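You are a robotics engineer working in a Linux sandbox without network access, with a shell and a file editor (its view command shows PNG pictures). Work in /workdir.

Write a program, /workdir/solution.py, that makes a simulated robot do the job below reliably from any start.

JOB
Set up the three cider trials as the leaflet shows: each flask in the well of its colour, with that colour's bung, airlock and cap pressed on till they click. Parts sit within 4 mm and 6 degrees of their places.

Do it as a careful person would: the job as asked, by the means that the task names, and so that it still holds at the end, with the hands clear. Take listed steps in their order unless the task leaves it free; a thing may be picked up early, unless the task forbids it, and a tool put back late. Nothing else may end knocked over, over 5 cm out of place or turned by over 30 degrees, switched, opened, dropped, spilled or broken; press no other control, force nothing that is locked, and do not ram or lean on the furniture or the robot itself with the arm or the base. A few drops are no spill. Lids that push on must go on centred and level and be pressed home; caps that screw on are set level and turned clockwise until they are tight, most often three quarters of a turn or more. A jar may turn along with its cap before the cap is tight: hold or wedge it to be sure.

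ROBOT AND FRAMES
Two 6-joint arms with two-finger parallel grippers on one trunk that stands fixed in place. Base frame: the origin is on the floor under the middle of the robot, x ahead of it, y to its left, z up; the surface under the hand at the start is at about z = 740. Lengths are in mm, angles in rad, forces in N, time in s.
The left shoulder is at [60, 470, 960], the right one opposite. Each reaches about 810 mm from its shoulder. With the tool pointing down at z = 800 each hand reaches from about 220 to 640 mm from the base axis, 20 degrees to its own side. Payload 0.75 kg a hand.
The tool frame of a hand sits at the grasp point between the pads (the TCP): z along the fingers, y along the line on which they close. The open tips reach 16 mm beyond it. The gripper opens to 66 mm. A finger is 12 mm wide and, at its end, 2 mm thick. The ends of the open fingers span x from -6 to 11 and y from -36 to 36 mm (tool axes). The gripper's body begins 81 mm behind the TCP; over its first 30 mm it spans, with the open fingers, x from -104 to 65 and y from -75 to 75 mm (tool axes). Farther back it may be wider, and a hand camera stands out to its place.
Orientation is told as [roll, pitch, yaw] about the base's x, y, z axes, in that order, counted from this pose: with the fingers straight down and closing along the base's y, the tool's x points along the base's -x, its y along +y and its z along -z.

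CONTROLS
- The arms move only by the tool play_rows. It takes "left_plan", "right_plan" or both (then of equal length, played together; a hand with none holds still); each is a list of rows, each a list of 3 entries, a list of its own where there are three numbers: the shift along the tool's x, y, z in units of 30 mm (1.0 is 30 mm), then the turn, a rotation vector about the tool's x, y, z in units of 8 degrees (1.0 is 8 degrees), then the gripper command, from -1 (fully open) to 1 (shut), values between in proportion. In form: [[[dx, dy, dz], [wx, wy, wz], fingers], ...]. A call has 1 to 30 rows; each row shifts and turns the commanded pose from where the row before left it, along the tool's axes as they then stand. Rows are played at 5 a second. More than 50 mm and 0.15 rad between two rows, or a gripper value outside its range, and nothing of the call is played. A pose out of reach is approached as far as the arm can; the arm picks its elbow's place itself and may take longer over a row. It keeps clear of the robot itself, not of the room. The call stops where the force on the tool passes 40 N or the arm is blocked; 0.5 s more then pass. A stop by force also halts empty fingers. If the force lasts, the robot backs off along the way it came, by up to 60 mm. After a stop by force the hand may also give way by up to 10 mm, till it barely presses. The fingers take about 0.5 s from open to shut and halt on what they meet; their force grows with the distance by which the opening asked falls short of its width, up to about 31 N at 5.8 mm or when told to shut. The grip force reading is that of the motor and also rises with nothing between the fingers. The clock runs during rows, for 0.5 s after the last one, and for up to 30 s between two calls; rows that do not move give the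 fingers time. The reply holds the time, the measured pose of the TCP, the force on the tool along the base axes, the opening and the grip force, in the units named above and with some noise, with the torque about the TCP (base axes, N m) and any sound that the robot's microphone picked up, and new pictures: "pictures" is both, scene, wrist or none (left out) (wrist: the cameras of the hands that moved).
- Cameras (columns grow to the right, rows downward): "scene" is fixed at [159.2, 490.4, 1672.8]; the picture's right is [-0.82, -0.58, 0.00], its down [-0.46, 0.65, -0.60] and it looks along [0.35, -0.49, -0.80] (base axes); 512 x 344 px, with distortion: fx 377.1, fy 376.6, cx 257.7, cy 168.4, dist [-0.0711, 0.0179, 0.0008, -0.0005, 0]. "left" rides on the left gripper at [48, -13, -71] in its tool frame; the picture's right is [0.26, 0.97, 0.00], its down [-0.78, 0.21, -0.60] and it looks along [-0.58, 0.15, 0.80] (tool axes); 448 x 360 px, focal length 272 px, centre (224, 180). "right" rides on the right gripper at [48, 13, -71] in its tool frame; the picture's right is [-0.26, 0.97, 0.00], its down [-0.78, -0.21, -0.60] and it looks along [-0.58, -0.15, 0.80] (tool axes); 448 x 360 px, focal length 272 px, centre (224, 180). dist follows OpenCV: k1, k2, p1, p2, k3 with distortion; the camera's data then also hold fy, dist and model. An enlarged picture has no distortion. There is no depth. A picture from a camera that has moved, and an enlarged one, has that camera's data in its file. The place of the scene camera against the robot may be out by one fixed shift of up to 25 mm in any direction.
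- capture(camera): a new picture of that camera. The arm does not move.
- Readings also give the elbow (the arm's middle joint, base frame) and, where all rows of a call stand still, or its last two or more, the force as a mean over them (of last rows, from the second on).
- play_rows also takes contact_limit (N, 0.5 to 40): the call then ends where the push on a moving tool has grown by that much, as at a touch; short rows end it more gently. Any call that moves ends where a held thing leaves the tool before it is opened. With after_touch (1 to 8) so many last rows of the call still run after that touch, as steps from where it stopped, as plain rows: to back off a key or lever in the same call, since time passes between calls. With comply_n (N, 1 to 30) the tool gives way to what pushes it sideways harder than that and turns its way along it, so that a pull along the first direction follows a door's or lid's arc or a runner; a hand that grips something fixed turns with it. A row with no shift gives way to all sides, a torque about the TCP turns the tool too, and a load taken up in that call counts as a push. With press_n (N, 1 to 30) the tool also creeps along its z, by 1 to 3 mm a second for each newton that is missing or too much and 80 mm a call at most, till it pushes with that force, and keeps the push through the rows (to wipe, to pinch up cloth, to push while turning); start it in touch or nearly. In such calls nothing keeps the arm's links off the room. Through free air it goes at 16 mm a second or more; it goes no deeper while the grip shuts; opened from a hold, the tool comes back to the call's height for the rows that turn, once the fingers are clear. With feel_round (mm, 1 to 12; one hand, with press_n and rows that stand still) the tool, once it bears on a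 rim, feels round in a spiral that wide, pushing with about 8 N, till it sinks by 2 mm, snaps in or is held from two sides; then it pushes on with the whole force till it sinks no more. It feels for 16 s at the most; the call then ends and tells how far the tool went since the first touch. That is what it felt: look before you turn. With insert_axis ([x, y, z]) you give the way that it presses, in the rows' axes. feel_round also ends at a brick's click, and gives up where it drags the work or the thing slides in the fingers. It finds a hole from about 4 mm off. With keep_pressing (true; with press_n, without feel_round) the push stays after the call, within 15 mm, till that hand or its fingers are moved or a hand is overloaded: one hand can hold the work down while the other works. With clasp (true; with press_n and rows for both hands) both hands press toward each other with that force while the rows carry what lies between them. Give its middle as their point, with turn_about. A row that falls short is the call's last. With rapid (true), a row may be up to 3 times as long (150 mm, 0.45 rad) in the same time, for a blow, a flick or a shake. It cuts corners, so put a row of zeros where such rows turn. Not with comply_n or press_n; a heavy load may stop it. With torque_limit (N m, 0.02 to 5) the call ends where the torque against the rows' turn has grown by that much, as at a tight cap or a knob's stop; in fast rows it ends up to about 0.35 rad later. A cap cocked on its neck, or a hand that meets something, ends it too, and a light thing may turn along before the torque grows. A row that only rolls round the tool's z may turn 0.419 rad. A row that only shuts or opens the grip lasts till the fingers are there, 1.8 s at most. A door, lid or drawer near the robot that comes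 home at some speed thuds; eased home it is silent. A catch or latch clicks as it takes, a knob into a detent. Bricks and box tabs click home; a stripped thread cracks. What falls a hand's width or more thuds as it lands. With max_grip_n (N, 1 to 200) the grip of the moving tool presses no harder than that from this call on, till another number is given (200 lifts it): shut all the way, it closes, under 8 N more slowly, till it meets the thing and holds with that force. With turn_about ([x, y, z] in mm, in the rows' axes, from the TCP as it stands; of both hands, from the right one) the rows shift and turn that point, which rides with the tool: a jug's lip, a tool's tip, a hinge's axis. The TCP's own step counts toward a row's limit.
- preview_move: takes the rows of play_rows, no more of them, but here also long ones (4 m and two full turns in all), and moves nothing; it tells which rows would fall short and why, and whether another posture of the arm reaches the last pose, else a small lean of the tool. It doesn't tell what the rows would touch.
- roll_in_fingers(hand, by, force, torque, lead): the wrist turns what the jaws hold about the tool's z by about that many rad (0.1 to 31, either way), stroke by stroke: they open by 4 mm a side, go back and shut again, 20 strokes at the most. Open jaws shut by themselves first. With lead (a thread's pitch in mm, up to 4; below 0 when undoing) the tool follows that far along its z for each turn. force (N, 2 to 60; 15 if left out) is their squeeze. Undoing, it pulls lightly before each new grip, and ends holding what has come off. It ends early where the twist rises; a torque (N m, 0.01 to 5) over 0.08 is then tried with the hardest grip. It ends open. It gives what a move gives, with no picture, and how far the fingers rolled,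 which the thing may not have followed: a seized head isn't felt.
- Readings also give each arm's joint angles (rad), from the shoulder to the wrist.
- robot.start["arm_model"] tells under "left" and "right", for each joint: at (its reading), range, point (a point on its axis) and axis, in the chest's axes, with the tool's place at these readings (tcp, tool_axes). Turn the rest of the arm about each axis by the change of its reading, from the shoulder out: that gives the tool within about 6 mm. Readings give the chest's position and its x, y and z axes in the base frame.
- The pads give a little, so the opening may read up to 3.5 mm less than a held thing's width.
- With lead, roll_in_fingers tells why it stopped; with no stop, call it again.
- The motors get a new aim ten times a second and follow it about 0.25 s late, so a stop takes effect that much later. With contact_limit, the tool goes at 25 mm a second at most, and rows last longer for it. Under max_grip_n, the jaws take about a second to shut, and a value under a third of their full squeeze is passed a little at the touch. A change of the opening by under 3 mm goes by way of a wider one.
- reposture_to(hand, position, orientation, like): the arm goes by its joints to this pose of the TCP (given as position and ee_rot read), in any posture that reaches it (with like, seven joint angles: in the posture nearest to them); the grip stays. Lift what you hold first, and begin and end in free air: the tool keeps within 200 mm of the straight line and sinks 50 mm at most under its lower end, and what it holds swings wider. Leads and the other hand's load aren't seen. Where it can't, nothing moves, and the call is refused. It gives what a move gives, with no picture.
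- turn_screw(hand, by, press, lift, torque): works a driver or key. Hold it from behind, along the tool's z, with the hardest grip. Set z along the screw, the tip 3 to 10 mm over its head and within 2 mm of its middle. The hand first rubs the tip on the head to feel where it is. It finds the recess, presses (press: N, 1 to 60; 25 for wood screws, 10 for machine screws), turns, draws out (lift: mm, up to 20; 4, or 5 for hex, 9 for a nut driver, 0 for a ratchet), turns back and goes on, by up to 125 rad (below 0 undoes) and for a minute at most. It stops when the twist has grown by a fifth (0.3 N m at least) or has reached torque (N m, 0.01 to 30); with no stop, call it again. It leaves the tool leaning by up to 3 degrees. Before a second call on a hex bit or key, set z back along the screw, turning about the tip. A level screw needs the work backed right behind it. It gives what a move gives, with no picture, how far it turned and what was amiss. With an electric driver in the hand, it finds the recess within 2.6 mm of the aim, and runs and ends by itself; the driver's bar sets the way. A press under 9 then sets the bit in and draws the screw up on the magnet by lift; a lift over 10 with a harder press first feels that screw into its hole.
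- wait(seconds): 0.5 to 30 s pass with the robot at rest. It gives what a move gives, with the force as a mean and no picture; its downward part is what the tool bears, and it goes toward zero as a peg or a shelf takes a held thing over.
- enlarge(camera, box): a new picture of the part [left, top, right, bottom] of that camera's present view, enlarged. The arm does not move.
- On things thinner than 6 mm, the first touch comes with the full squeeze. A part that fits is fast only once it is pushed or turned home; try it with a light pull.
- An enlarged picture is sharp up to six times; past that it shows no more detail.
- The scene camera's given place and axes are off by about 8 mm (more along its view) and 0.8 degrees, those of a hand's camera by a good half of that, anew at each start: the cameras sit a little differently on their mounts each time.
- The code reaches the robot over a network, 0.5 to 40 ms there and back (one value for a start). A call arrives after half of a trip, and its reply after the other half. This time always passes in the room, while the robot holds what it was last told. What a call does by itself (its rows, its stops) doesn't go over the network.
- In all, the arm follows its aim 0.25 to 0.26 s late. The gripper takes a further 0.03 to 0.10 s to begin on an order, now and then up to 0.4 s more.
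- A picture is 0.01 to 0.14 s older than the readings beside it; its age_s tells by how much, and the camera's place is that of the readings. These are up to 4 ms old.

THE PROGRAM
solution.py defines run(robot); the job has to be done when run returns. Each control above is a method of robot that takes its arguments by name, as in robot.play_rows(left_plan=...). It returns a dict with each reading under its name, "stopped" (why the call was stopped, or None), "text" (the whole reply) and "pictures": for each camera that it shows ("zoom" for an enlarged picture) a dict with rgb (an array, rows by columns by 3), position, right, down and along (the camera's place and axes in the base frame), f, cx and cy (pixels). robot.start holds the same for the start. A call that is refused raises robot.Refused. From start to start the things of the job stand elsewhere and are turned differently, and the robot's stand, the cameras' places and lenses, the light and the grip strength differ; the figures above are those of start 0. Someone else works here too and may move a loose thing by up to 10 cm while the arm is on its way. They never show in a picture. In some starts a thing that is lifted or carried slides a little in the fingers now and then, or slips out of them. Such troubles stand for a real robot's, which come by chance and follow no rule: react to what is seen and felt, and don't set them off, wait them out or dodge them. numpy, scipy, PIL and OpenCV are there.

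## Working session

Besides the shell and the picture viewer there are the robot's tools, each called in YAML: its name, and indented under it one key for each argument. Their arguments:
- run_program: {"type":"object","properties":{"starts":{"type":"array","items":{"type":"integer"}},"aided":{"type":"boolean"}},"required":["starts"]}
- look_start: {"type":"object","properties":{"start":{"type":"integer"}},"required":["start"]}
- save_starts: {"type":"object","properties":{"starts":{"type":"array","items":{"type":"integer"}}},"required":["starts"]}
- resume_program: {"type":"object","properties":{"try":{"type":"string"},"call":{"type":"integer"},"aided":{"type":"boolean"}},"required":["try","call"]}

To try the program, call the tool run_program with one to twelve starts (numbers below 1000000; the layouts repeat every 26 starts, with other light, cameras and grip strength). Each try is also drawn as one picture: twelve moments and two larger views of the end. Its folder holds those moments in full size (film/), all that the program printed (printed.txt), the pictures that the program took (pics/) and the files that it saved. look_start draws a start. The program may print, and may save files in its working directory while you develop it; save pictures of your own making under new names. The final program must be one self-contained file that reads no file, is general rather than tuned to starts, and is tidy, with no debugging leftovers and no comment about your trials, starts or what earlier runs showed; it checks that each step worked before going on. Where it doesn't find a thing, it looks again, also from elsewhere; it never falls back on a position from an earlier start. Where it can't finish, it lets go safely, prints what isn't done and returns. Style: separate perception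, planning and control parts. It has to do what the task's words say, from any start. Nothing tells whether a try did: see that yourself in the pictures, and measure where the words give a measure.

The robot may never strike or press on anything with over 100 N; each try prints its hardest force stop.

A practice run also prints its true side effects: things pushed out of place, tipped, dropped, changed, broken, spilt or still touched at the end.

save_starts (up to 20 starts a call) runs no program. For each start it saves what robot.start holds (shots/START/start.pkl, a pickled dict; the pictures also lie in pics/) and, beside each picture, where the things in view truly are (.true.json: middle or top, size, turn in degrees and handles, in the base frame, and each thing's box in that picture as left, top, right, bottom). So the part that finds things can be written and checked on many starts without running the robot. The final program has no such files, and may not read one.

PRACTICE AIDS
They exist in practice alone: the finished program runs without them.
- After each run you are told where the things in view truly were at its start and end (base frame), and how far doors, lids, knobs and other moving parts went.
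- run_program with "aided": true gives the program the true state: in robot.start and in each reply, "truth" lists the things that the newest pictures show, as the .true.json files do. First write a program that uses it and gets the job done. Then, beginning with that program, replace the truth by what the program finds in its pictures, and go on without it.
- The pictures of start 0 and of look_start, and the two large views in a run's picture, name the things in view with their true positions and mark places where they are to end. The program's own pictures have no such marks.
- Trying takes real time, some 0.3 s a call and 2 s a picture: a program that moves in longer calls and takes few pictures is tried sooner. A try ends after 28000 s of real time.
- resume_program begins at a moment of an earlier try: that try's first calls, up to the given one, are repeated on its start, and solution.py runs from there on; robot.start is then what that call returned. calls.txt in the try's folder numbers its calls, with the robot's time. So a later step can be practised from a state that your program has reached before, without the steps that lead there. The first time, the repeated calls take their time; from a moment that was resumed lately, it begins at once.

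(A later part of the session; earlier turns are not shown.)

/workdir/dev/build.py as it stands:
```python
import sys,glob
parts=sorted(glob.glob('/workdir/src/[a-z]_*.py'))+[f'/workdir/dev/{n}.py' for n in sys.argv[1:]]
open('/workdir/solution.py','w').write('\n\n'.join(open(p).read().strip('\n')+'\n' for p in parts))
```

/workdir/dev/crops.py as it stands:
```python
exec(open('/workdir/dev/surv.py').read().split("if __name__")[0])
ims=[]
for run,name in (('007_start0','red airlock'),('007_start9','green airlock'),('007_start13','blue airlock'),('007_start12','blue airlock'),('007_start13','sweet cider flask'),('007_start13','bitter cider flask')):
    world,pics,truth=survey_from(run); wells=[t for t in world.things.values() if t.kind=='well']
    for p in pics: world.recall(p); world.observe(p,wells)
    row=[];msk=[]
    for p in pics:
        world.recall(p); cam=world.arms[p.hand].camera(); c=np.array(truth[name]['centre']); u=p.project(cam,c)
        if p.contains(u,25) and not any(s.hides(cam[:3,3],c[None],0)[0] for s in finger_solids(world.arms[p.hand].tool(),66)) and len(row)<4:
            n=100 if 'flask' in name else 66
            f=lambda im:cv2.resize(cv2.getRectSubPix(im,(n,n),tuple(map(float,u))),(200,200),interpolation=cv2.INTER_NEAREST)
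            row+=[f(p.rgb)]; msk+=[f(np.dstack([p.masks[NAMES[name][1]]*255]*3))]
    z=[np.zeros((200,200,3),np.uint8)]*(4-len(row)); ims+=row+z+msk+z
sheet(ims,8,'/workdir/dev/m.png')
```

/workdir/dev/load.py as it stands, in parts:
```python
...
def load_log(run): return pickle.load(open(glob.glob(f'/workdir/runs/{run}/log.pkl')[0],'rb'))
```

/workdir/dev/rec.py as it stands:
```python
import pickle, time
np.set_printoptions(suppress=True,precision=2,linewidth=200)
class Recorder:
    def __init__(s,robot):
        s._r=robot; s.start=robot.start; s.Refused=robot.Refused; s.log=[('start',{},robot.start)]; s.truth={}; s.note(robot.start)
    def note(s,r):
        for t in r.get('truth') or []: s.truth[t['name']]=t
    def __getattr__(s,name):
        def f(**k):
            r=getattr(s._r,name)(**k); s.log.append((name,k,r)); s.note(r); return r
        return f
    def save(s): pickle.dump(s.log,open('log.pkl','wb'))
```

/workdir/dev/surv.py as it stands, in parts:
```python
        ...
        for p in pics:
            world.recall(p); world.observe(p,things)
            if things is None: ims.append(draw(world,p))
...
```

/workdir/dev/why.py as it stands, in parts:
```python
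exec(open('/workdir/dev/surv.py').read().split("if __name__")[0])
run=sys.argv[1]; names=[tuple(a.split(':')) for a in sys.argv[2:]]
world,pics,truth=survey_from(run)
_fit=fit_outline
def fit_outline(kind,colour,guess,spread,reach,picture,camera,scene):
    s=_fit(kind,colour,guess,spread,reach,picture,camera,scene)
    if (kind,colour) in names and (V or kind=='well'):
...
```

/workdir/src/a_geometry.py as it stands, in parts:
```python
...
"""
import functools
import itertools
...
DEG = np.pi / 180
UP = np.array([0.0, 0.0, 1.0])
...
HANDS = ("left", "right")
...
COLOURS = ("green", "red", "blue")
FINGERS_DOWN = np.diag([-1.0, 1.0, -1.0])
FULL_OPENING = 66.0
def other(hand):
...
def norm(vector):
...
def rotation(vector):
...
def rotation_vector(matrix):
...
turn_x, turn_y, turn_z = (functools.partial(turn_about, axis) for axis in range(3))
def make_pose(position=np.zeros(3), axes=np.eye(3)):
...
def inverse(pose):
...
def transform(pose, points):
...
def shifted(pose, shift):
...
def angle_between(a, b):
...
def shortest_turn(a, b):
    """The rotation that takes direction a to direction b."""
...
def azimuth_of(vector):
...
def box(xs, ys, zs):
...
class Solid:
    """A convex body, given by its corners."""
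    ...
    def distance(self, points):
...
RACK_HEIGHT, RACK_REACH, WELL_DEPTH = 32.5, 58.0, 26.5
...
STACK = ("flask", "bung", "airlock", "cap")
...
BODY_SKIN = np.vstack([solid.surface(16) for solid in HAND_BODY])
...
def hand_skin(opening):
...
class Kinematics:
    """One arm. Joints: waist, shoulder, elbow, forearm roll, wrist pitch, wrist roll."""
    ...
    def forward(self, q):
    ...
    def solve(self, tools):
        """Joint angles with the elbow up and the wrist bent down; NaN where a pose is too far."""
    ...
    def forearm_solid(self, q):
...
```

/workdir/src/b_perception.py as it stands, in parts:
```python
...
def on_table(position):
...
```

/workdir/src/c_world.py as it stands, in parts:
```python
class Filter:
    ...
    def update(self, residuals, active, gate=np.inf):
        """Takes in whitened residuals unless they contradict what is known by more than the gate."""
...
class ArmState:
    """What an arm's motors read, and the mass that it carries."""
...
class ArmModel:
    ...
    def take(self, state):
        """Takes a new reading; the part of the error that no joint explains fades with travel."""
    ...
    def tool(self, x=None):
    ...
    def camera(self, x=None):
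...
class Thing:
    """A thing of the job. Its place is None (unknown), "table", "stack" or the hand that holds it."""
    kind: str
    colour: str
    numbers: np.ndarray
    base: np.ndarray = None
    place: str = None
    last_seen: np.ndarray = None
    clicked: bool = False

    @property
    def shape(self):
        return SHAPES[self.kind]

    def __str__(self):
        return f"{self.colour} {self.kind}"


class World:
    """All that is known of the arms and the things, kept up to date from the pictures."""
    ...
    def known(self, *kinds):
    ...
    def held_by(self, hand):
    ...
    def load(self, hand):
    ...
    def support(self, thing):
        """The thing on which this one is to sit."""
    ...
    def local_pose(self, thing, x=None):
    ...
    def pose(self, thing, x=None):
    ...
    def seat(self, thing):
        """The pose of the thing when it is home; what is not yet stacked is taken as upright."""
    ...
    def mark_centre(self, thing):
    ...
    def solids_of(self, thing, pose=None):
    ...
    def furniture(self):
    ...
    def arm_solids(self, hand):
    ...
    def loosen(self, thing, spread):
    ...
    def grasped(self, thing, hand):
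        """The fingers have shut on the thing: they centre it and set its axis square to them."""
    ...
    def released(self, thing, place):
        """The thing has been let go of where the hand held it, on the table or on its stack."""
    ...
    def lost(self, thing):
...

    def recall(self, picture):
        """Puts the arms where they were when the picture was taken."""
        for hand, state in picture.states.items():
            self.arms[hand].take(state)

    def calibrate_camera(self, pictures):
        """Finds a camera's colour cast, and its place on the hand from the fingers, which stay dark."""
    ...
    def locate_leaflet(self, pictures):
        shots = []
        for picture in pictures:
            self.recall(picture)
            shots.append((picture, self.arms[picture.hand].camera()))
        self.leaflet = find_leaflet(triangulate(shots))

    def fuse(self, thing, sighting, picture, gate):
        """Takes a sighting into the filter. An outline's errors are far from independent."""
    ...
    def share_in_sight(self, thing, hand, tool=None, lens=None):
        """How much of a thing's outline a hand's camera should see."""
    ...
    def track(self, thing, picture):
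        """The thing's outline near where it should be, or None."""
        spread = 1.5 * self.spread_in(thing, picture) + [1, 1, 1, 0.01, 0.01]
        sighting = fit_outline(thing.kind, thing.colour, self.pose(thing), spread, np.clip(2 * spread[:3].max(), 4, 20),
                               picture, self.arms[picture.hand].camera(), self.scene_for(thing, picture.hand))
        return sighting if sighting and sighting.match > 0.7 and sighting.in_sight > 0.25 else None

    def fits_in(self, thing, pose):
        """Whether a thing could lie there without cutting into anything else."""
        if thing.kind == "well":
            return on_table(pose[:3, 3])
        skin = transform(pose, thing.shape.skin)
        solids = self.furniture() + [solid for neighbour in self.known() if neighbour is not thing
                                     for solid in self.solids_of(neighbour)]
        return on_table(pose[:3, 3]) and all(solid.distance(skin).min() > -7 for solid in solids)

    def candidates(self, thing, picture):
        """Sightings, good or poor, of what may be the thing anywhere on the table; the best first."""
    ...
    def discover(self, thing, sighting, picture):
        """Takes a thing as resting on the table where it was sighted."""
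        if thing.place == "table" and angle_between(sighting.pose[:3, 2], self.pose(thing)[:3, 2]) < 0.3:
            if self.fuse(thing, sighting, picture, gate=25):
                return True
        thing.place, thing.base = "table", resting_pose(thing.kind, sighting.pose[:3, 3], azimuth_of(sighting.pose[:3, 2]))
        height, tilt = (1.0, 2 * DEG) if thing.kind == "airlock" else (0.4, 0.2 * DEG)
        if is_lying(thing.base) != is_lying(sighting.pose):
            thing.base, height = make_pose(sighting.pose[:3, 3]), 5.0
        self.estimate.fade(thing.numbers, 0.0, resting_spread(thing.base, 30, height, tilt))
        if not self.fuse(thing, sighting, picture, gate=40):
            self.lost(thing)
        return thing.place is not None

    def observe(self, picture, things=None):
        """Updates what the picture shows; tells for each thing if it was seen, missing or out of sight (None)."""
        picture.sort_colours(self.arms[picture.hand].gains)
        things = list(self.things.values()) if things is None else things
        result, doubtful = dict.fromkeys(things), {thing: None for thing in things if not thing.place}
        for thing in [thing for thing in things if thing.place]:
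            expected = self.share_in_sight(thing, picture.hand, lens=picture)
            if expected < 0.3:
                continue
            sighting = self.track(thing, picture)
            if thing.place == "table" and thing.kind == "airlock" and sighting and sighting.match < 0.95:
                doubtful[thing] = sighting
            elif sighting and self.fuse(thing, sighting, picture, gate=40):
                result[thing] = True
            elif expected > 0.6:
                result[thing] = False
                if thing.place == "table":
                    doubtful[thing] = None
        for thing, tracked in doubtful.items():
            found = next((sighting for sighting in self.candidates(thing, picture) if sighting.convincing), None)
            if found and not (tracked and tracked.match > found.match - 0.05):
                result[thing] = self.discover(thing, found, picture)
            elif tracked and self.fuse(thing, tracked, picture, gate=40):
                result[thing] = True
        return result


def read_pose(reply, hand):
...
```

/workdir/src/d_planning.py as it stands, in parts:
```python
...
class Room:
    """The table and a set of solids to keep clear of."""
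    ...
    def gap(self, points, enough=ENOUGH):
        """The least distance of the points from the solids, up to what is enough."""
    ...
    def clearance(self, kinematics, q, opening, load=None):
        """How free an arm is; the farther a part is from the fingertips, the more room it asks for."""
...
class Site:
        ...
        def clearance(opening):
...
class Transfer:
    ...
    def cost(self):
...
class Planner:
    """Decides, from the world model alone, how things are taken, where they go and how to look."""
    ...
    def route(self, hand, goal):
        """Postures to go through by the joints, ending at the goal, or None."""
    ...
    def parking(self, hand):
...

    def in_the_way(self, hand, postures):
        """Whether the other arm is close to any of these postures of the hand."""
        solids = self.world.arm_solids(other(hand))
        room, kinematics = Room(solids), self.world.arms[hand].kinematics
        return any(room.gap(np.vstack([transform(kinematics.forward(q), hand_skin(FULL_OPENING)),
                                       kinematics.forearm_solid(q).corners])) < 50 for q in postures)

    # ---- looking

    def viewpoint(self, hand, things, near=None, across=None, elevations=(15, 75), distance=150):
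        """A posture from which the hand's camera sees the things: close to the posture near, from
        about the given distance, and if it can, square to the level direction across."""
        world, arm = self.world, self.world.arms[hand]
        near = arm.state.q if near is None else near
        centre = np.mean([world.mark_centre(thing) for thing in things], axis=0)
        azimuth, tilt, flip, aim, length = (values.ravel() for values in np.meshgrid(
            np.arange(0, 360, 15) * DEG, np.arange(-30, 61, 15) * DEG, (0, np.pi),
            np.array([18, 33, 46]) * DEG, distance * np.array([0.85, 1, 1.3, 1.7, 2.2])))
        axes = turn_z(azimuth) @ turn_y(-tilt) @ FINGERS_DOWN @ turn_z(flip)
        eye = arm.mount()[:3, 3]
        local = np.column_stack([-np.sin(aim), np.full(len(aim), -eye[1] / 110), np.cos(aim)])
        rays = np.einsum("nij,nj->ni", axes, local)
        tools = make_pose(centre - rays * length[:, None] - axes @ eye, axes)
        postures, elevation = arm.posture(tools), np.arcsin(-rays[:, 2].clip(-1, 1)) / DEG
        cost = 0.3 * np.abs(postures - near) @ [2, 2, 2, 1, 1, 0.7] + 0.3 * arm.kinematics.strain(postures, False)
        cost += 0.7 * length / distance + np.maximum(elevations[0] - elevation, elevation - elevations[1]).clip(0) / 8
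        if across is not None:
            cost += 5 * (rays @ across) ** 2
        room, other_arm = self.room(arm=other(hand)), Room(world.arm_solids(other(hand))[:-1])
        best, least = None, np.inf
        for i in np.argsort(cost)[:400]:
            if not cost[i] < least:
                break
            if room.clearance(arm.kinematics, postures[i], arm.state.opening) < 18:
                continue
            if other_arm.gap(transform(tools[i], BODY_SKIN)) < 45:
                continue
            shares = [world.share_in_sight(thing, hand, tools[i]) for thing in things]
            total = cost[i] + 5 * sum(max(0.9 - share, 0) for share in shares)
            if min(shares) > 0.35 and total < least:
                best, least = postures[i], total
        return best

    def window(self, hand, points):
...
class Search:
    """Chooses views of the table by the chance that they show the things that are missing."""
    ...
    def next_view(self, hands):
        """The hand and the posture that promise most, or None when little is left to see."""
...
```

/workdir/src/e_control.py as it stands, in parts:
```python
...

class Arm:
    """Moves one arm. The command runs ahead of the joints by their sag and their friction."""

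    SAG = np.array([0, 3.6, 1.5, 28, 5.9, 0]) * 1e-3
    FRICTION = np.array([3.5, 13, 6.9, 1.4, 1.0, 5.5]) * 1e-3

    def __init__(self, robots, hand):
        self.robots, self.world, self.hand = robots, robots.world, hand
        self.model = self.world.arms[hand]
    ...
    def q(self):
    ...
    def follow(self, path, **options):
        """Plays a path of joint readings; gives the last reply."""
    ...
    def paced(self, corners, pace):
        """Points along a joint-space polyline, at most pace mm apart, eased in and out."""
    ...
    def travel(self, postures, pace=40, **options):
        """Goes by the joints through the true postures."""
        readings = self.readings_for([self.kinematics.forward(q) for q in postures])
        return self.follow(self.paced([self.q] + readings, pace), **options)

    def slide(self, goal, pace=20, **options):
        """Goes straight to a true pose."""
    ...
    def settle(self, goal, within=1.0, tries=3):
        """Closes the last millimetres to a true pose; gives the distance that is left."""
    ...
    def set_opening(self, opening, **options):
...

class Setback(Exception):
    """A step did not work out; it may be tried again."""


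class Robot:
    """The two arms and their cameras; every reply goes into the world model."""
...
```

```bash
cd /workdir; python - <<'E'
p='/workdir/src/c_world.py'; s=open(p).read()
s=s.replace('''        """Whether a thing could lie there without cutting into anything else."""
        if thing.kind == "well":
            return on_table(pose[:3, 3])
        skin = transform(pose, thing.shape.skin)
        solids = self.furniture() + [solid for neighbour in self.known() if neighbour is not thing
                                     for solid in self.solids_of(neighbour)]
''','''        """Whether a thing could lie there without cutting into anything that is as sure to be there."""
        if thing.kind == "well":
            return on_table(pose[:3, 3])
        skin = transform(pose, thing.shape.skin)
        neighbours = self.known("flask") if thing.kind == "flask" else self.known()
        solids = self.furniture() + [solid for neighbour in neighbours if neighbour is not thing
                                     for solid in self.solids_of(neighbour)]
''')
s=s.replace('''            self.lost(thing)
        return thing.place is not None
''','''            self.lost(thing)
            return False
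        thing.trust = 0
        for neighbour in self.known(*STACK[1:]) if thing.kind == "flask" else ():
            if neighbour.place == "table" and not self.fits_in(neighbour, self.pose(neighbour)):
                self.lost(neighbour)
        return True
''')
s=s.replace('''    clicked: bool = False
''','''    trust: int = 0
    clicked: bool = False
''')
s=s.replace('''                result[thing] = True
        return result
''','''                result[thing] = True
        for thing, seen in result.items():
            if seen is not None and thing.place:
                thing.trust = min(thing.trust + (1 if seen else -1), 3)
                if thing.trust <= 0 and thing.place == "table":
                    self.lost(thing)
        return result
''')
s=s.replace('''            if thing.place == "table" and thing.kind == "airlock" and sighting and sighting.match < 0.95:
                doubtful[thing] = sighting
            elif sighting and''','''            if sighting and''')
s=s.replace('''dict.fromkeys(things), {thing: None for thing in things if not thing.place}''','''dict.fromkeys(things), [thing for thing in things if not thing.place]''')
s=s.replace('''                    doubtful[thing] = None
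        for thing, tracked in doubtful.items():''','''                    doubtful.append(thing)
        for thing in doubtful:''')
s=s.replace('''            if found and not (tracked and tracked.match > found.match - 0.05):
                result[thing] = self.discover(thing, found, picture)
            elif tracked and self.fuse(thing, tracked, picture, gate=40):
                result[thing] = True
''','''            if found:
                result[thing] = self.discover(thing, found, picture)
''')
open(p,'w').write(s)

p='/workdir/src/e_control.py'; s=open(p).read()
s=s.replace('''        return self.follow(self.paced([self.q] + readings, pace), **options)

    def slide''','''        corners = [self.q] + readings
        return self.follow(np.vstack([self.paced(leg, pace) for leg in zip(corners, corners[1:])]), **options)

    def slide''')
s=s.replace('''class Setback(Exception):
    """A step did not work out; it may be tried again."""


''','').replace('''class Arm:''','''class Setback(Exception):
    """A step did not work out; it may be tried again."""


class Arm:''')
open(p,'w').write(s)
E
cat > src/f_skills.py <<'E'
class Skills:
    """What the hands can do: go somewhere, look, search, take a thing, set it down, press it home."""

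    def __init__(self, robot):
        self.world = World(robot.start)
        self.robot = Robot(robot, self.world)
        self.planner = Planner(self.world)
        self.arms = self.robot.arms

    # ---- moving

    def go(self, hand, q):
        """Takes an arm to a posture on a free path; the other arm gives way if it must."""
        path = None if self.planner.in_the_way(hand, [q]) else self.planner.route(hand, q)
        if path is None:
            self.park(other(hand))
            path = self.planner.route(hand, q)
        self.travel(hand, path)

    def park(self, hand):
        self.travel(hand, self.planner.route(hand, self.planner.parking(hand)))

    def travel(self, hand, path):
        if path is None:
            raise Setback(f"the {hand} hand has no free path")
        held = self.world.held_by(hand)
        stopped = self.arms[hand].travel(path, pace=30 if held else 45)["stopped"]
        if stopped:
            raise Setback(f"the {hand} hand was stopped: {stopped}")

    # ---- looking

    def look_closely(self, hand, things):
        """Takes a picture that is enlarged around the things; tells which of them were seen."""
        marks = np.vstack([transform(self.world.pose(thing), mark) for thing in things for mark in thing.shape.marks])
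        window = self.planner.window(hand, (marks[:, None] + box(*[(-9, 9)] * 3)).reshape(-1, 3))
        return self.world.observe(self.robot.picture(hand, window), things)

    def look_around(self, hand):
        """Takes a whole picture, and a closer one of each patch that may be a missing thing."""
        picture = self.robot.picture(hand)
        seen = self.world.observe(picture)
        for thing in [thing for thing in seen if not thing.place and thing.kind in STACK]:
            for hint in self.world.candidates(thing, picture)[:1]:
                window = self.planner.window(hand, transform(hint.pose, thing.shape.skin * 1.5))
                if window and hint.match > 0.45:
                    seen.update(self.world.observe(self.robot.picture(hand, window), [thing]))
        return seen

    def survey(self):
        """Calibrates the cameras and finds the rack, the leaflet and the loose things."""
        for hand in HANDS:
            self.arms[hand].set_opening(FULL_OPENING)
            self.park(hand)
        search, pictures = Search(self.planner, list(self.world.things.values())), []
        for hand in HANDS:
            for _ in range(6):
                self.go(*search.next_view([hand]))
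                pictures.append(self.robot.picture(hand))
            self.world.calibrate_camera([picture for picture in pictures if picture.hand == hand])
        wells = [self.world.things["well", colour] for colour in COLOURS]
        while True:
            self.review(pictures, wells)
            self.review(pictures, wells)
            if all(well.place for well in wells):
                self.world.locate_leaflet(pictures)
                if self.world.leaflet:
                    break
            view = search.next_view(HANDS)
            if view is None:
                break
            self.go(*view)
            pictures.append(self.robot.picture(view[0]))
        self.review(pictures, None)
        self.search(search)

    def review(self, pictures, things):
        now = {hand: arm.state for hand, arm in self.world.arms.items()}
        for picture in pictures:
            self.world.recall(picture.states)
            self.world.observe(picture, things)
        self.world.recall(now)

    def search(self, search):
        """Looks from one new place after another till nothing is missing or nothing is left unseen."""
        while any(not thing.place for thing in search.chances):
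            view = search.next_view([hand for hand in HANDS if not self.world.held_by(hand)])
            if view is None:
                break
            self.go(*view)
            self.look_around(view[0])
E
python - <<'E'
p='/workdir/src/c_world.py'; s=open(p).read()
s=s.replace('''    def recall(self, picture):
        """Puts the arms where they were when the picture was taken."""
        for hand, state in picture.states.items():
            self.arms[hand].take(state)
''','''    @contextlib.contextmanager
    def looking_back(self):
        """Lets the arms be put where they were for earlier pictures, and brings them back after."""
        now = {hand: arm.state for hand, arm in self.arms.items()}
        yield
        self.recall(now)

    def recall(self, states):
        for hand, state in states.items():
            self.arms[hand].take(state)

    def review(self, pictures, things=None):
        with self.looking_back():
            for picture in pictures:
                self.recall(picture.states)
                self.observe(picture, things)
''')
s=s.replace('''        for picture in pictures:
            self.recall(picture)
            shots.append((picture, self.arms[picture.hand].camera()))
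''','''        with self.looking_back():
            for picture in pictures:
                self.recall(picture.states)
                shots.append((picture, self.arms[picture.hand].camera()))
''')
open(p,'w').write(s)
p='/workdir/src/a_geometry.py'; s=open(p).read()
s=s.replace('import functools','import contextlib\nimport functools'); open(p,'w').write(s)
p='/workdir/src/f_skills.py'; s=open(p).read()
a=s.index('    def review('); b=s.index('    def search(')
s=s[:a]+s[b:]
s=s.replace('''            self.review(pictures, wells)
            self.review(pictures, wells)
''','''            self.world.review(pictures * 2, wells)
''').replace("self.review(pictures, None)","self.world.review(pictures)")
open(p,'w').write(s)
E
sed -i 's/world.recall(p)/world.recall(p.states)/' dev/surv.py dev/why.py dev/crops.py
cat >> dev/rec.py <<'E'
NAMES={'sweet cider flask':('flask','red'),'sharp cider flask':('flask','green'),'bitter cider flask':('flask','blue'),'airlock stand':('stand','wood')}
for _k in ('bung','airlock','cap'):
    for _c in COLOURS: NAMES[f'{_c} {_k}']=(_k,_c)
def note(*a):
    print(*a,file=open('notes.txt','a'))
def errors(world,truth):
    out=[]
    for n,t in truth.items():
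        if n not in NAMES: continue
        th=world.things[NAMES[n]]
        if not th.place: out.append(f'{th}:MISSING'); continue
        P=world.pose(th); c=transform(P,UP*th.shape.height/2); e=c-t['centre']; s=f'{th.colour[0]}{th.kind[0]}:{norm(e):.0f}'
        if th.kind=='airlock' and t['tilt']>45: s+=f'@{(azimuth_of(P[:3,2])/DEG-t["yaw"]+180)%180-90:.0f}'
        out.append(s)
    return ' '.join(out)
def freeze(o):
    "plain-data snapshot of a world"
    w=o
    return dict(x=w.estimate.x.copy(),cov=w.estimate.cov.copy(),leaflet=None if w.leaflet is None else w.leaflet.corners,
        things={k:{a:b for a,b in vars(t).items()} for k,t in w.things.items()},
        arms={h:dict(gains=a.gains,state=dict(vars(a.state))) for h,a in w.arms.items()})
def thaw(w,d):
    w.estimate.x,w.estimate.cov=d['x'].copy(),d['cov'].copy(); w.leaflet=None if d['leaflet'] is None else Solid(d['leaflet'])
    for k,t in d['things'].items(): vars(w.things[k]).update(t)
    for h,a in d['arms'].items(): w.arms[h].gains=a['gains']; w.arms[h].state=ArmState(**a['state'])
    return w
E
cat > dev/s2.py <<'E'
def run(robot):
    robot=Recorder(robot); t0=time.time()
    try:
        sk=Skills(robot); sk.survey()
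        note(sum(n in('capture','enlarge') for n,_,_ in robot.log),f'{time.time()-t0:.0f}s',errors(sk.world,robot.truth),sk.world.leaflet is not None)
        pickle.dump(freeze(sk.world),open('world.pkl','wb'))
    finally: robot.save()
E
cat > dev/sim0.py <<'E'
# kinematic stand-in for the robot: no pictures worth the name, only to shake out errors in the code
exec(open('/workdir/dev/load.py').read()); exec(open('/workdir/dev/rec.py').read())
log=load_log('007_start0'); st=log[0][2]
class F:
    Refused=ValueError
    def __init__(s): s.start=st; s.T={h:read_pose(st,h) for h in HANDS}; s.k={h:Kinematics(st['arm_model'][h],np.array(st['chest position'])) for h in HANDS}; s.n=0
    def play_rows(s,**k):
        r=dict(stopped=None,text='')
        for h in HANDS:
            for d,w,g in k.get(h+'_plan',[]): s.T[h]=s.T[h]@make_pose(np.array(d)*30,rotation(np.array(w)*8*DEG)); s.n+=1
            r[h+'_position']=s.T[h][:3,3]; r[h+'_ee_rot']=Rotation.from_matrix(s.T[h][:3,:3]@FINGERS_DOWN).as_euler('xyz'); q=np.zeros(7); q[Kinematics.JOINTS]=s.k[h].solve(s.T[h])*s.k[h].signs
            r[h+'_joint angles']=q; r[h+'_opening']=66; r[h+'_force']=[0,0,0]
        return r
    def capture(s,camera): print(camera,s.T[camera][:3,3],s.T[camera][:3,2],s.n,time.time()-t0); return dict(pictures=st['pictures'])
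    def enlarge(s,camera,box): return dict(pictures={'zoom':st['pictures'][camera]})
t0=time.time(); Skills(F()).survey()
E
timeout 100 python dev/sim0.py | head -16
```

```text
left [ 322.52  377.52 1060.18] [-0.25  0.08 -0.97] 32 2.27290415763855
left [240.12 139.61 998.02] [ 0.03 -0.08 -1.  ] 41 2.3665194511413574
left [ 404.12  -20.77 1009.17] [ 0.25 -0.36 -0.9 ] 50 2.470794677734375
left [ 480.33  222.57 1011.56] [ 0.1  -0.05 -0.99] 59 2.5701582431793213
left [479.48 460.34 999.  ] [-0.26  0.01 -0.96] 68 2.66833233833313
left [ 319.89  -23.54 1007.86] [ 0.01 -0.11 -0.99] 83 2.7793872356414795
right [ 319.32 -458.18  996.52] [-0.27 -0.01 -0.96] 87 2.9284863471984863
right [ 482.23 -461.4  1002.35] [-0.25 -0.01 -0.97] 94 3.0303475856781006
right [ 320.08   22.79 1009.35] [ 0.    0.11 -0.99] 126 3.1800668239593506
right [ 559.85 -302.46 1014.86] [ 0.06  0.08 -0.99] 139 3.2867074012756348
right [ 318.2  -218.69 1005.62] [ 0.    0.1  -0.99] 148 3.3959951400756836
right [ 239.11 -380.35 1001.62] [-0.25 -0.01 -0.97] 163 3.504194736480713
left [ 239.74  449.6  1061.37] [-0.23 -0.04 -0.97] 169 5.718696594238281
left [ 406.59  533.78 1004.23] [-0.2  -0.09 -0.98] 177 7.989478349685669
right [ 433.73 -447.88 1005.74] [ 0.23  0.03 -0.97] 185 10.771285057067871
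left [ 479.51  212.97 1004.02] [ 0.38 -0.27 -0.89] 196 13.703708410263062
```

```bash
cd /workdir; cat >> src/f_skills.py <<'E'

    def find(self, thing):
        if not thing.place:
            self.search(Search(self.planner, [thing]))
        if not thing.place:
            raise Setback(f"the {thing} is nowhere to be seen")

    # ---- taking

    def approach(self, thing, plan):
        """Looks at the thing from near the planned stance, and plans anew till the plan stands."""
        checked = None
        for _ in range(6):
            self.find(thing)
            transfer = plan(thing)
            if not transfer:
                raise Setback(f"no hand can get at the {thing}")
            stance = transfer.take
            if checked and checked.hand == stance.hand and norm(checked.tool[:3, 3] - stance.tool[:3, 3]) < 25:
                return transfer
            if self.planner.in_the_way(stance.hand, [stance.q]):
                self.park(other(stance.hand))
            view = {"flask": dict(elevations=(25, 50), distance=230)}.get(thing.kind, dict(elevations=(45, 85)))
            q = self.planner.viewpoint(stance.hand, [thing], stance.q, **view)
            if q is not None:
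                self.go(stance.hand, q)
                seen = self.look_around(stance.hand)[thing]
                if thing.place and not (self.look_closely(stance.hand, [thing])[thing] or seen):
                    self.world.lost(thing)
            checked = stance if thing.place else None
        raise Setback(f"the {thing} could not be made out")

    def take(self, thing, stance):
        """Comes down on the thing, grips it and lifts it."""
        hand, arm = stance.hand, self.arms[stance.hand]
        relative = inverse(self.world.pose(thing)) @ stance.tool
        first = self.world.pose(thing)

        def above(height):
            return shifted(self.world.pose(thing) @ relative, UP * height)

        arm.set_opening(stance.opening)
        self.go(hand, arm.kinematics.solve(above(40)))
        for height in (12, 0):
            if self.world.share_in_sight(thing, hand) > 0.3:
                seen = self.world.observe(self.robot.picture(hand), [thing])[thing]
                if seen is False or norm(self.world.pose(thing)[:3, 3] - first[:3, 3]) > 10:
                    raise Setback(f"the {thing} is not where it was")
            arm.slide(above(height), pace=12)
        arm.settle(above(0), within=1.2)
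        arm.set_opening(0)
        if not -5 < arm.opening - stance.grip.width < 2.5:
            missed = arm.opening
            arm.set_opening(stance.opening)
            arm.slide(above(40))
            raise Setback(f"the fingers shut to {missed:.0f} mm and not on the {thing}")
        self.world.grasped(thing, hand)
        arm.slide(shifted(arm.model.tool(), UP * 45), pace=12)

    # ---- bringing

    def tool_for(self, thing, pose):
        """The tool's pose that puts a held thing's foot and axis there, with the least turn."""
        now = self.world.pose(thing)
        goal = make_pose(pose[:3, 3], shortest_turn(now[:3, 2], pose[:3, 2]) @ now[:3, :3])
        return goal @ inverse(self.world.local_pose(thing))

    def carry(self, thing, stance, height):
        """Brings a held thing to that height over the stance."""
        hand = stance.hand
        self.go(hand, self.arms[hand].kinematics.solve(shifted(stance.tool, UP * height)))
        self.world.loosen(thing, [2, 0, 2, 0, 3 * DEG])

    def line_up(self, thing, height):
        """Holds the thing over its seat, watched by the other hand's camera from two sides."""
        hand, watcher = thing.place, other(thing.place)
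        arm, pair = self.arms[hand], [thing, self.world.support(thing)]

        def goal():
            return self.tool_for(thing, shifted(self.world.seat(thing), UP * height))

        self.look_closely(hand, [thing])
        arm.slide(shifted(goal(), UP * 6))
        across = None
        for _ in range(2):
            q = self.planner.viewpoint(watcher, pair, across=across, elevations=(10, 40), distance=250)
            if q is None:
                break
            self.go(watcher, q)
            self.look_around(watcher)
            self.look_closely(watcher, pair)
            across = turn_z(azimuth_of(self.world.mark_centre(thing) - self.arms[watcher].model.camera()[:3, 3]))[:, 0]
        arm.settle(goal(), within=0.7)
        self.look_closely(watcher, pair)
        arm.settle(goal(), within=0.7)

    def let_go(self, thing, stance, place):
        arm = self.arms[stance.hand]
        self.world.released(thing, place)
        arm.set_opening(stance.opening)
        arm.slide(shifted(arm.model.tool(), UP * 45), pace=12)
        arm.set_opening(FULL_OPENING)
E
cat >> dev/rec.py <<'E'
def rel_err(world,truth,thing):
    "estimated and true offset of a thing's middle from its support's"
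    def name(t): return next((n for n,k in NAMES.items() if k==(t.kind,t.colour)),None)
    def mid(t): return transform(world.pose(t),UP*t.shape.height/2)
    s=world.support(thing); t=truth.get(name(thing)); u=truth.get(name(s))
    out=f'{thing}: est-true {mid(thing)-t["centre"]} tilt est {angle_between(world.pose(thing)[:3,2],UP)/DEG:.1f} true {t["tilt"]} over seat {world.pose(thing)[:3,3]-world.seat(thing)[:3,3]}' if t else ''
    if t and u: out+=f' true rel {np.array(t["centre"])-u["centre"]} est rel {mid(thing)-mid(s)}'
    return out
def checkpoint(sk,robot,name,**extra):
    pickle.dump(dict(world=freeze(sk.world),arms={h:(a.lag,a.fingers) for h,a in sk.arms.items()},start=robot.log[0][2] if 'arm_model' in robot.log[0][2] else robot.first,**extra),open(f'cp_{name}.pkl','wb'))
    note('CHECKPOINT',name,'after call',len(robot.log)-1)
def trace(cls,name,fmt):
    f=getattr(cls,name)
    def g(s,*a,**k):
        r=f(s,*a,**k); note(f'[{len(REC.log)-1}]',fmt(s,r,*a,**k)); return r
    setattr(cls,name,g)
def off(s,goal):
    T=s.model.tool(); return f'{T[:3,3]-goal[:3,3]} {rotation_vector(T@inverse(goal))/DEG}'
trace(Arm,'slide',lambda s,r,goal,**k:f'slide {s.hand} off {off(s,goal)} F {s.force} {r["stopped"] or ""}')
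trace(Arm,'travel',lambda s,r,ps,**k:f'travel {s.hand} n={len(ps)} to {s.model.tool()[:3,3].round()} z {s.model.tool()[:3,2]} off {off(s,s.kinematics.forward(ps[-1]))} {r["stopped"] or ""}')
trace(Arm,'set_opening',lambda s,r,o,**k:f'open {s.hand} {o:.0f} -> {s.opening} grip {r[s.hand+"_gripper_force"]}')
trace(Skills,'look_closely',lambda s,r,h,ts:f'close {h} '+' | '.join(f'{t}={v}' for t,v in r.items())+'  '+(rel_err(s.world,REC.truth,ts[0]) if ts[0].place and ts[0].kind in STACK and s.world.support(ts[0]).place else ''))
trace(Skills,'look_around',lambda s,r,h:f'around {h} '+' '.join(f'{t.colour[0]}{t.kind[0]}{"+" if v else "-"}' for t,v in r.items() if v is not None))
E
cat > dev/s3.py <<'E'
def run(robot):
    global REC
    REC=robot=Recorder(robot); t0=time.time()
    try:
        sk=Skills(robot); w=sk.world; sk.survey()
        note(sum(n in('capture','enlarge') for n,_,_ in robot.log),f'{time.time()-t0:.0f}s',errors(w,robot.truth),w.leaflet is not None)
        checkpoint(sk,robot,'survey')
        f=w.things['flask','green']; tr=sk.approach(f,sk.planner.next_transfer); note(tr.final,tr.take.cost,tr.bring.cost)
        sk.take(f,tr.take); sk.carry(f,tr.bring,WELL_DEPTH+25); sk.line_up(f,WELL_DEPTH+6); arm=sk.arms[f.place]
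        for h in (18,8,-3): arm.slide(sk.tool_for(f,shifted(w.seat(f),UP*h)),pace=8)
        sk.let_go(f,tr.bring,'stack'); sk.look_closely(other(arm.hand),[f,w.support(f)])
        f=w.things['bung','green']; tr=sk.approach(f,sk.planner.next_transfer); note(tr.final,tr.take.cost,tr.bring.cost)
        sk.take(f,tr.take); sk.carry(f,tr.bring,45); sk.line_up(f,21)
        checkpoint(sk,robot,'bung')
    finally: robot.save()
E
python dev/build.py rec s3; python -c "import solution"
```

```text
(no output)
```

run_program:
  starts: [14]
  aided: true

```text
start 14: the program crashed; ended at 97 s after 54 calls; force stops 0; side effects: tf flask green is still touched; picture: runs/008_start14/film.png
truly, at the start (base frame, mm): sweet cider flask middle [370.0, -194.0, 805.0], turned -63.0 degrees; sharp cider flask middle [608.0, -291.0, 805.0], turned 54.0 degrees; bitter cider flask middle [446.0, -402.0, 805.0], turned -115.0 degrees; red bung middle [399.0, 273.0, 754.0], turned 152.0 degrees; red airlock middle [438.0, 192.0, 756.0], turned 174.0 degrees; red cap middle [380.0, 343.0, 748.0], turned -33.0 degrees; green bung middle [617.0, 147.0, 754.0], turned 18.0 degrees; green airlock middle [684.0, 305.0, 756.0], turned 170.0 degrees; green cap middle [316.0, -26.0, 748.0], turned 13.0 degrees; blue bung middle [279.0, 275.0, 754.0], turned 22.0 degrees; blue airlock middle [484.0, 331.0, 756.0], turned -179.0 degrees; blue cap middle [386.0, -46.0, 748.0], turned 87.0 degrees; airlock stand middle [595.0, 285.0, 750.0], turned -90.0 degrees
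truly, at the end (base frame, mm): sweet cider flask middle [370.0, -194.0, 805.0], turned -63.0 degrees; sharp cider flask middle [308.0, -493.0, 1006.0], turned 39.0 degrees; bitter cider flask middle [446.0, -402.0, 805.0], turned -115.0 degrees; red bung middle [399.0, 273.0, 754.0], turned 152.0 degrees; red airlock middle [438.0, 192.0, 756.0], turned 174.0 degrees; red cap middle [380.0, 343.0, 748.0], turned -33.0 degrees; green bung middle [617.0, 147.0, 754.0], turned 18.0 degrees; green airlock middle [684.0, 305.0, 756.0], turned 170.0 degrees; green cap middle [316.0, -26.0, 748.0], turned 13.0 degrees; blue airlock middle [484.0, 331.0, 756.0], turned -179.0 degrees; blue cap middle [386.0, -46.0, 748.0], turned 87.0 degrees
Traceback (most recent call last):
  File "solution.py", line 1978, in run
    sk.take(f,tr.take); sk.carry(f,tr.bring,WELL_DEPTH+25); sk.line_up(f,WELL_DEPTH+6); arm=sk.arms[f.place]
                                                            ~~~~~~~~~~^^^^^^^^^^^^^^^^
  File "solution.py", line 1895, in line_up
    arm.settle(goal(), within=0.7)
    ~~~~~~~~~~^^^^^^^^^^^^^^^^^^^^
  File "solution.py", line 1682, in settle
    if error < within or attempt == tries or self.slide(goal)["stopped"]:
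                                             ~~~~~~~~~~^^^^^^
  File "solution.py", line 1959, in g
    r=f(s,*a,**k); note(f'[{len(REC.log)-1}]',fmt(s,r,*a,**k)); return r
  File "solution.py", line 1674, in slide
    readings = self.readings_for([blend(start, goal, (i + 1) / count) for i in range(count)])
  File "solution.py", line 1661, in readings_for
    raise Setback(f"the {self.hand} hand cannot reach that far")
<run_path>.Setback: the right hand cannot reach that far
```

```bash
cd /workdir; cat runs/008_start14/notes.txt | cut -c1-260
```

```text
[1] open left 66 -> 66.2 grip 0.1
[2] travel left n=1 to [ 330.  497. 1062.] z [ 0. -0. -1.] off [-0.5 -2.7  1.5] [-0.12 -0.17 -0.29] 
[3] open right 66 -> 66.4 grip 0.2
[4] travel right n=1 to [ 330. -500. 1060.] z [ 0. -0. -1.] off [0.5 0.1 0.2] [-0.29 -0.17  0.29] 
[5] travel left n=1 to [ 322.  381. 1057.] z [-0.25  0.09 -0.96] off [ 1.7  1.5 -3.2] [0.34 0.32 0.55] 
[7] travel left n=1 to [240. 142. 998.] z [ 0.03 -0.06 -1.  ] off [-0.1  2.3 -2.5] [ 0.87  0.47 -0.02] 
[9] travel left n=1 to [ 400.  -22. 1004.] z [ 0.24 -0.35 -0.9 ] off [ 0.3 -2.1  3.7] [-0.37 -0.13  0.08] 
[11] travel left n=1 to [ 481.  377. 1057.] z [-0.21  0.15 -0.97] off [ 0.8 -3.  -3. ] [-0.63 -0.01 -0.23] 
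[13] travel left n=1 to [ 321.  -18. 1000.] z [ 0.01 -0.08 -1.  ] off [ 1.4  1.8 -0.3] [ 0.19 -0.1   0.03] 
[15] travel left n=1 to [ 559.  218. 1000.] z [ 0.05 -0.08 -1.  ] off [-1.3 -2.2 -0.4] [-0.43  0.1   0.15] 
[17] travel right n=1 to [ 322. -460.  998.] z [-0.26 -0.01 -0.96] off [ 2.  -0.3 -1.6] [-0.4   0.28 -0.36] 
[19] travel right n=1 to [ 481. -457.  997.] z [-0.27 -0.01 -0.96] off [ 0.9  3.3 -2.8] [-0.01  0.53  0.08] 
[21] travel right n=1 to [ 324.   17. 1000.] z [ 0.    0.09 -1.  ] off [ 4.3 -2.7  0.1] [-0.01  0.17 -0.51] 
[23] travel right n=1 to [ 561. -379.  999.] z [-0.13 -0.22 -0.97] off [ 1.2  0.8 -0.9] [ 0.19 -0.11 -0.03] 
[25] travel right n=1 to [ 320. -222.  998.] z [-0.    0.09 -1.  ] off [-0.1 -2.4 -1.6] [ 0.   -0.23  0.19] 
[27] travel right n=1 to [ 238. -379. 1059.] z [-0.26 -0.01 -0.97] off [-1.7  0.9 -1. ] [-0.12  0.18  0.61] 
[29] travel left n=1 to [ 320.  381. 1002.] z [ 0.36  0.22 -0.91] off [0.38 1.3  1.93] [-0.12 -0.1   0.  ] 
[30] around left ga+ ws+
[31] travel left n=1 to [320. 300. 998.] z [ 0.4   0.13 -0.91] off [-0.22 -0.12 -1.75] [0.53 0.22 0.18] 
[32] around left gb+ ba+ rc+ ws+
[33] travel left n=1 to [ 330.  498. 1060.] z [ 0.01 -0.   -1.  ] off [-0.43 -1.76 -0.47] [-0.09 -0.33 -0.73] 
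[34] travel right n=1 to [ 240. -382. 1000.] z [ 0.08 -0.03 -1.  ] off [-0.22 -1.69  0.49] [ 0.19 -0.03 -0.23] 
[35] around right rf+ bf+
15 76s rf:3 gf:4 bf:4 rb:7 ra:5@-1 rc:6 gb:6 ga:6@-0 gc:4 bb:6 ba:6@-0 bc:4 ws:6 True
CHECKPOINT survey after call 35
[36] travel right n=1 to [ 515. -307.  860.] z [-0.   -0.01 -1.  ] off [-0.48  0.02  0.43] [-0.3   0.15  0.09] 
[37] around right gf+
[38] close right green flask=True  green flask: est-true [ 1.03 -4.29 -0.1 ] tilt est 0.1 true 0 over seat [ 111.73 -291.18   -6.  ]
True 0.16348743091974216 0.2998174814350329
[39] open right 66 -> 66.4 grip 0.0
[40] travel right n=2 to [ 611. -293.  899.] z [ 0.33  0.09 -0.94] off [-0.8   1.05 -1.52] [ 0.24 -0.07  0.26] 
[41] slide right off [1.37 1.28 3.05] [ 0.13 -0.4   0.33] F [0.8 0.8 0.8] 
[42] slide right off [-0.26 -0.96 -0.43] [-0.33 -0.07 -0.11] F [0.3 0.7 1.9] 
[43] open right 0 -> 33.3 grip 33.3
[44] slide right off [ -4.11  -2.24 -15.58] [-0.53  1.75 -0.16] F [ 0.3 -0.5 -7.4] 
[45] travel right n=2 to [501.  -3. 926.] z [ 0.25  0.24 -0.94] off [ 1.48 -0.97  7.38] [ 0.05 -0.41 -0.19] 
[46] close right green flask=None  green flask: est-true [ 1.61 -3.51  0.01] tilt est 0.6 true 1 over seat [ 2.91 -0.28 60.11]
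[47] slide right off [ 1.64  0.17 -1.79] [ 0.14 -0.35  0.03] F [-2.1 -3.  -5.2] 
[48] travel left n=1 to [362. 176. 903.] z [ 0.11 -0.22 -0.97] off [-4.97  0.7  -4.42] [ 0.13  1.07 -0.14] 
[49] around left gw- rw+ bw- gf+ bf+ ra+ bc+
[50] close left green flask=True | green well=True  green flask: est-true [ 2.61 -3.36  0.74] tilt est 1.2 true 1 over seat [ 3.28  0.9  36.9 ]
[51] travel right n=1 to [ 329. -497. 1059.] z [ 0.    0.01 -1.  ] off [-0.97  2.64 -0.77] [ 0.78 -0.18  0.19] 
[52] travel left n=1 to [277. -25. 907.] z [ 0.26  0.   -0.97] off [-0.62  3.56 -0.56] [ 0.27 -0.09 -0.3 ] 
[53] around left gw+ rw+ bw+ rf+ gb+ rb+ ga+ gc+ bc+
[54] close left green flask=None | green well=True  green flask: est-true [-0.25 -3.45  2.41] tilt est 19.1 true 17 over seat [-211.24 -492.15  201.16]
```

```bash
cd /workdir; python - <<'E'
p='/workdir/src/d_planning.py'; s=open(p).read()
s=s.replace('''        """A posture from which the hand's camera sees the things: close to the posture near, from
        about the given distance, and if it can, square to the level direction across."""''','''        """A path to a posture from which the hand's camera sees the things, or None: close to the posture
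        near, from about the given distance, and if it can, square to the level direction across."""''')
s=s.replace('def viewpoint(','def path_to_view(')
s=s.replace('''        room, other_arm = self.room(arm=other(hand)), Room(world.arm_solids(other(hand))[:-1])
        best, least = None, np.inf
        for i in np.argsort(cost)[:400]:
            if not cost[i] < least:
                break
            if room.clearance(arm.kinematics, postures[i], arm.state.opening) < 18:
                continue
            if other_arm.gap(transform(tools[i], BODY_SKIN)) < 45:
                continue
            shares = [world.share_in_sight(thing, hand, tools[i]) for thing in things]
            total = cost[i] + 5 * sum(max(0.9 - share, 0) for share in shares)
            if min(shares) > 0.35 and total < least:
                best, least = postures[i], total
        return best
''','''        room, views = self.room(), []
        for i in np.argsort(cost)[:np.isfinite(cost).sum()]:
            if len(views) > 5 and cost[i] > min(views)[0]:
                break
            if room.clearance(arm.kinematics, postures[i], arm.state.opening) < 18:
                continue
            shares = [world.share_in_sight(thing, hand, tools[i]) for thing in things]
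            if min(shares) > 0.35 and not self.in_the_way(hand, postures[i]):
                views.append((cost[i] + 5 * sum(max(0.9 - share, 0) for share in shares), i))
        paths = (self.route(hand, postures[i]) for _, i in sorted(views)[:6])
        return next((path for path in paths if path), None)
''')
s=s.replace('''    def in_the_way(self, hand, postures):
        """Whether the other arm is close to any of these postures of the hand."""
        solids = self.world.arm_solids(other(hand))
        room, kinematics = Room(solids), self.world.arms[hand].kinematics
        return any(room.gap(np.vstack([transform(kinematics.forward(q), hand_skin(FULL_OPENING)),
                                       kinematics.forearm_solid(q).corners])) < 50 for q in postures)
''','''    def in_the_way(self, hand, q):
        """Whether the other arm is close to this posture of the hand."""
        kinematics = self.world.arms[hand].kinematics
        points = np.vstack([transform(kinematics.forward(q), hand_skin(FULL_OPENING)),
                            kinematics.forearm_solid(q).corners])
        return min(solid.distance(points).min() for solid in self.world.arm_solids(other(hand))) < 55
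''')
open(p,'w').write(s)
p='/workdir/src/f_skills.py'; s=open(p).read()
s=s.replace("in_the_way(hand, [q])","in_the_way(hand, q)").replace("in_the_way(stance.hand, [stance.q])","in_the_way(stance.hand, stance.q)")
s=s.replace('''            q = self.planner.viewpoint(stance.hand, [thing], stance.q, **view)
            if q is not None:
                self.go(stance.hand, q)''','''            path = self.planner.path_to_view(stance.hand, [thing], stance.q, **view)
            if path:
                self.travel(stance.hand, path)''')
s=s.replace('''            q = self.planner.viewpoint(watcher, pair, across=across, elevations=(10, 40), distance=250)
            if q is None:
                break
            self.go(watcher, q)''','''            path = self.planner.path_to_view(watcher, pair, across=across, elevations=(10, 40), distance=250)
            if path is None:
                break
            self.travel(watcher, path)''')
s=s.replace('''        self.world.review(pictures)
''','''        for well in self.world.known("well"):
            well.place = "stack"
        self.world.review(pictures)
''')
open(p,'w').write(s)
E
python dev/build.py rec s3; python -c "import solution"
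```

```text
(no output)
```

run_program:
  starts: [14]
  aided: true

```text
start 14: the program ran to its end; ended at 154 s after 100 calls; force stops 0; side effects: tf bung green is still touched; picture: runs/009_start14/film.png
truly, at the start (base frame, mm): sweet cider flask middle [370.0, -194.0, 805.0], turned -63.0 degrees; sharp cider flask middle [608.0, -291.0, 805.0], turned 54.0 degrees; bitter cider flask middle [446.0, -402.0, 805.0], turned -115.0 degrees; red bung middle [399.0, 273.0, 754.0], turned 152.0 degrees; red airlock middle [438.0, 192.0, 756.0], turned 174.0 degrees; red cap middle [380.0, 343.0, 748.0], turned -33.0 degrees; green bung middle [617.0, 147.0, 754.0], turned 18.0 degrees; green airlock middle [684.0, 305.0, 756.0], turned 170.0 degrees; green cap middle [316.0, -26.0, 748.0], turned 13.0 degrees; blue bung middle [279.0, 275.0, 754.0], turned 22.0 degrees; blue airlock middle [484.0, 331.0, 756.0], turned -179.0 degrees; blue cap middle [386.0, -46.0, 748.0], turned 87.0 degrees; airlock stand middle [595.0, 285.0, 750.0], turned -90.0 degrees
truly, at the end (base frame, mm): sweet cider flask middle [370.0, -194.0, 805.0], turned -63.0 degrees; sharp cider flask middle [496.0, 1.0, 815.0], turned 84.0 degrees; bitter cider flask middle [446.0, -402.0, 805.0], turned -115.0 degrees; red bung middle [399.0, 273.0, 754.0], turned 152.0 degrees; red airlock middle [438.0, 192.0, 756.0], turned 174.0 degrees; red cap middle [380.0, 343.0, 748.0], turned -33.0 degrees; green bung middle [495.0, 0.0, 901.0], turned 19.0 degrees; green airlock middle [684.0, 305.0, 756.0], turned 170.0 degrees; green cap middle [316.0, -26.0, 748.0], turned 13.0 degrees; blue bung middle [279.0, 275.0, 754.0], turned 22.0 degrees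; blue airlock middle [484.0, 331.0, 756.0], turned -179.0 degrees; blue cap middle [386.0, -46.0, 748.0], turned 87.0 degrees; cider trial leaflet middle [802.0, -2.0, 873.0], turned -91.0 degrees; airlock stand middle [595.0, 285.0, 750.0], turned -90.0 degrees
```

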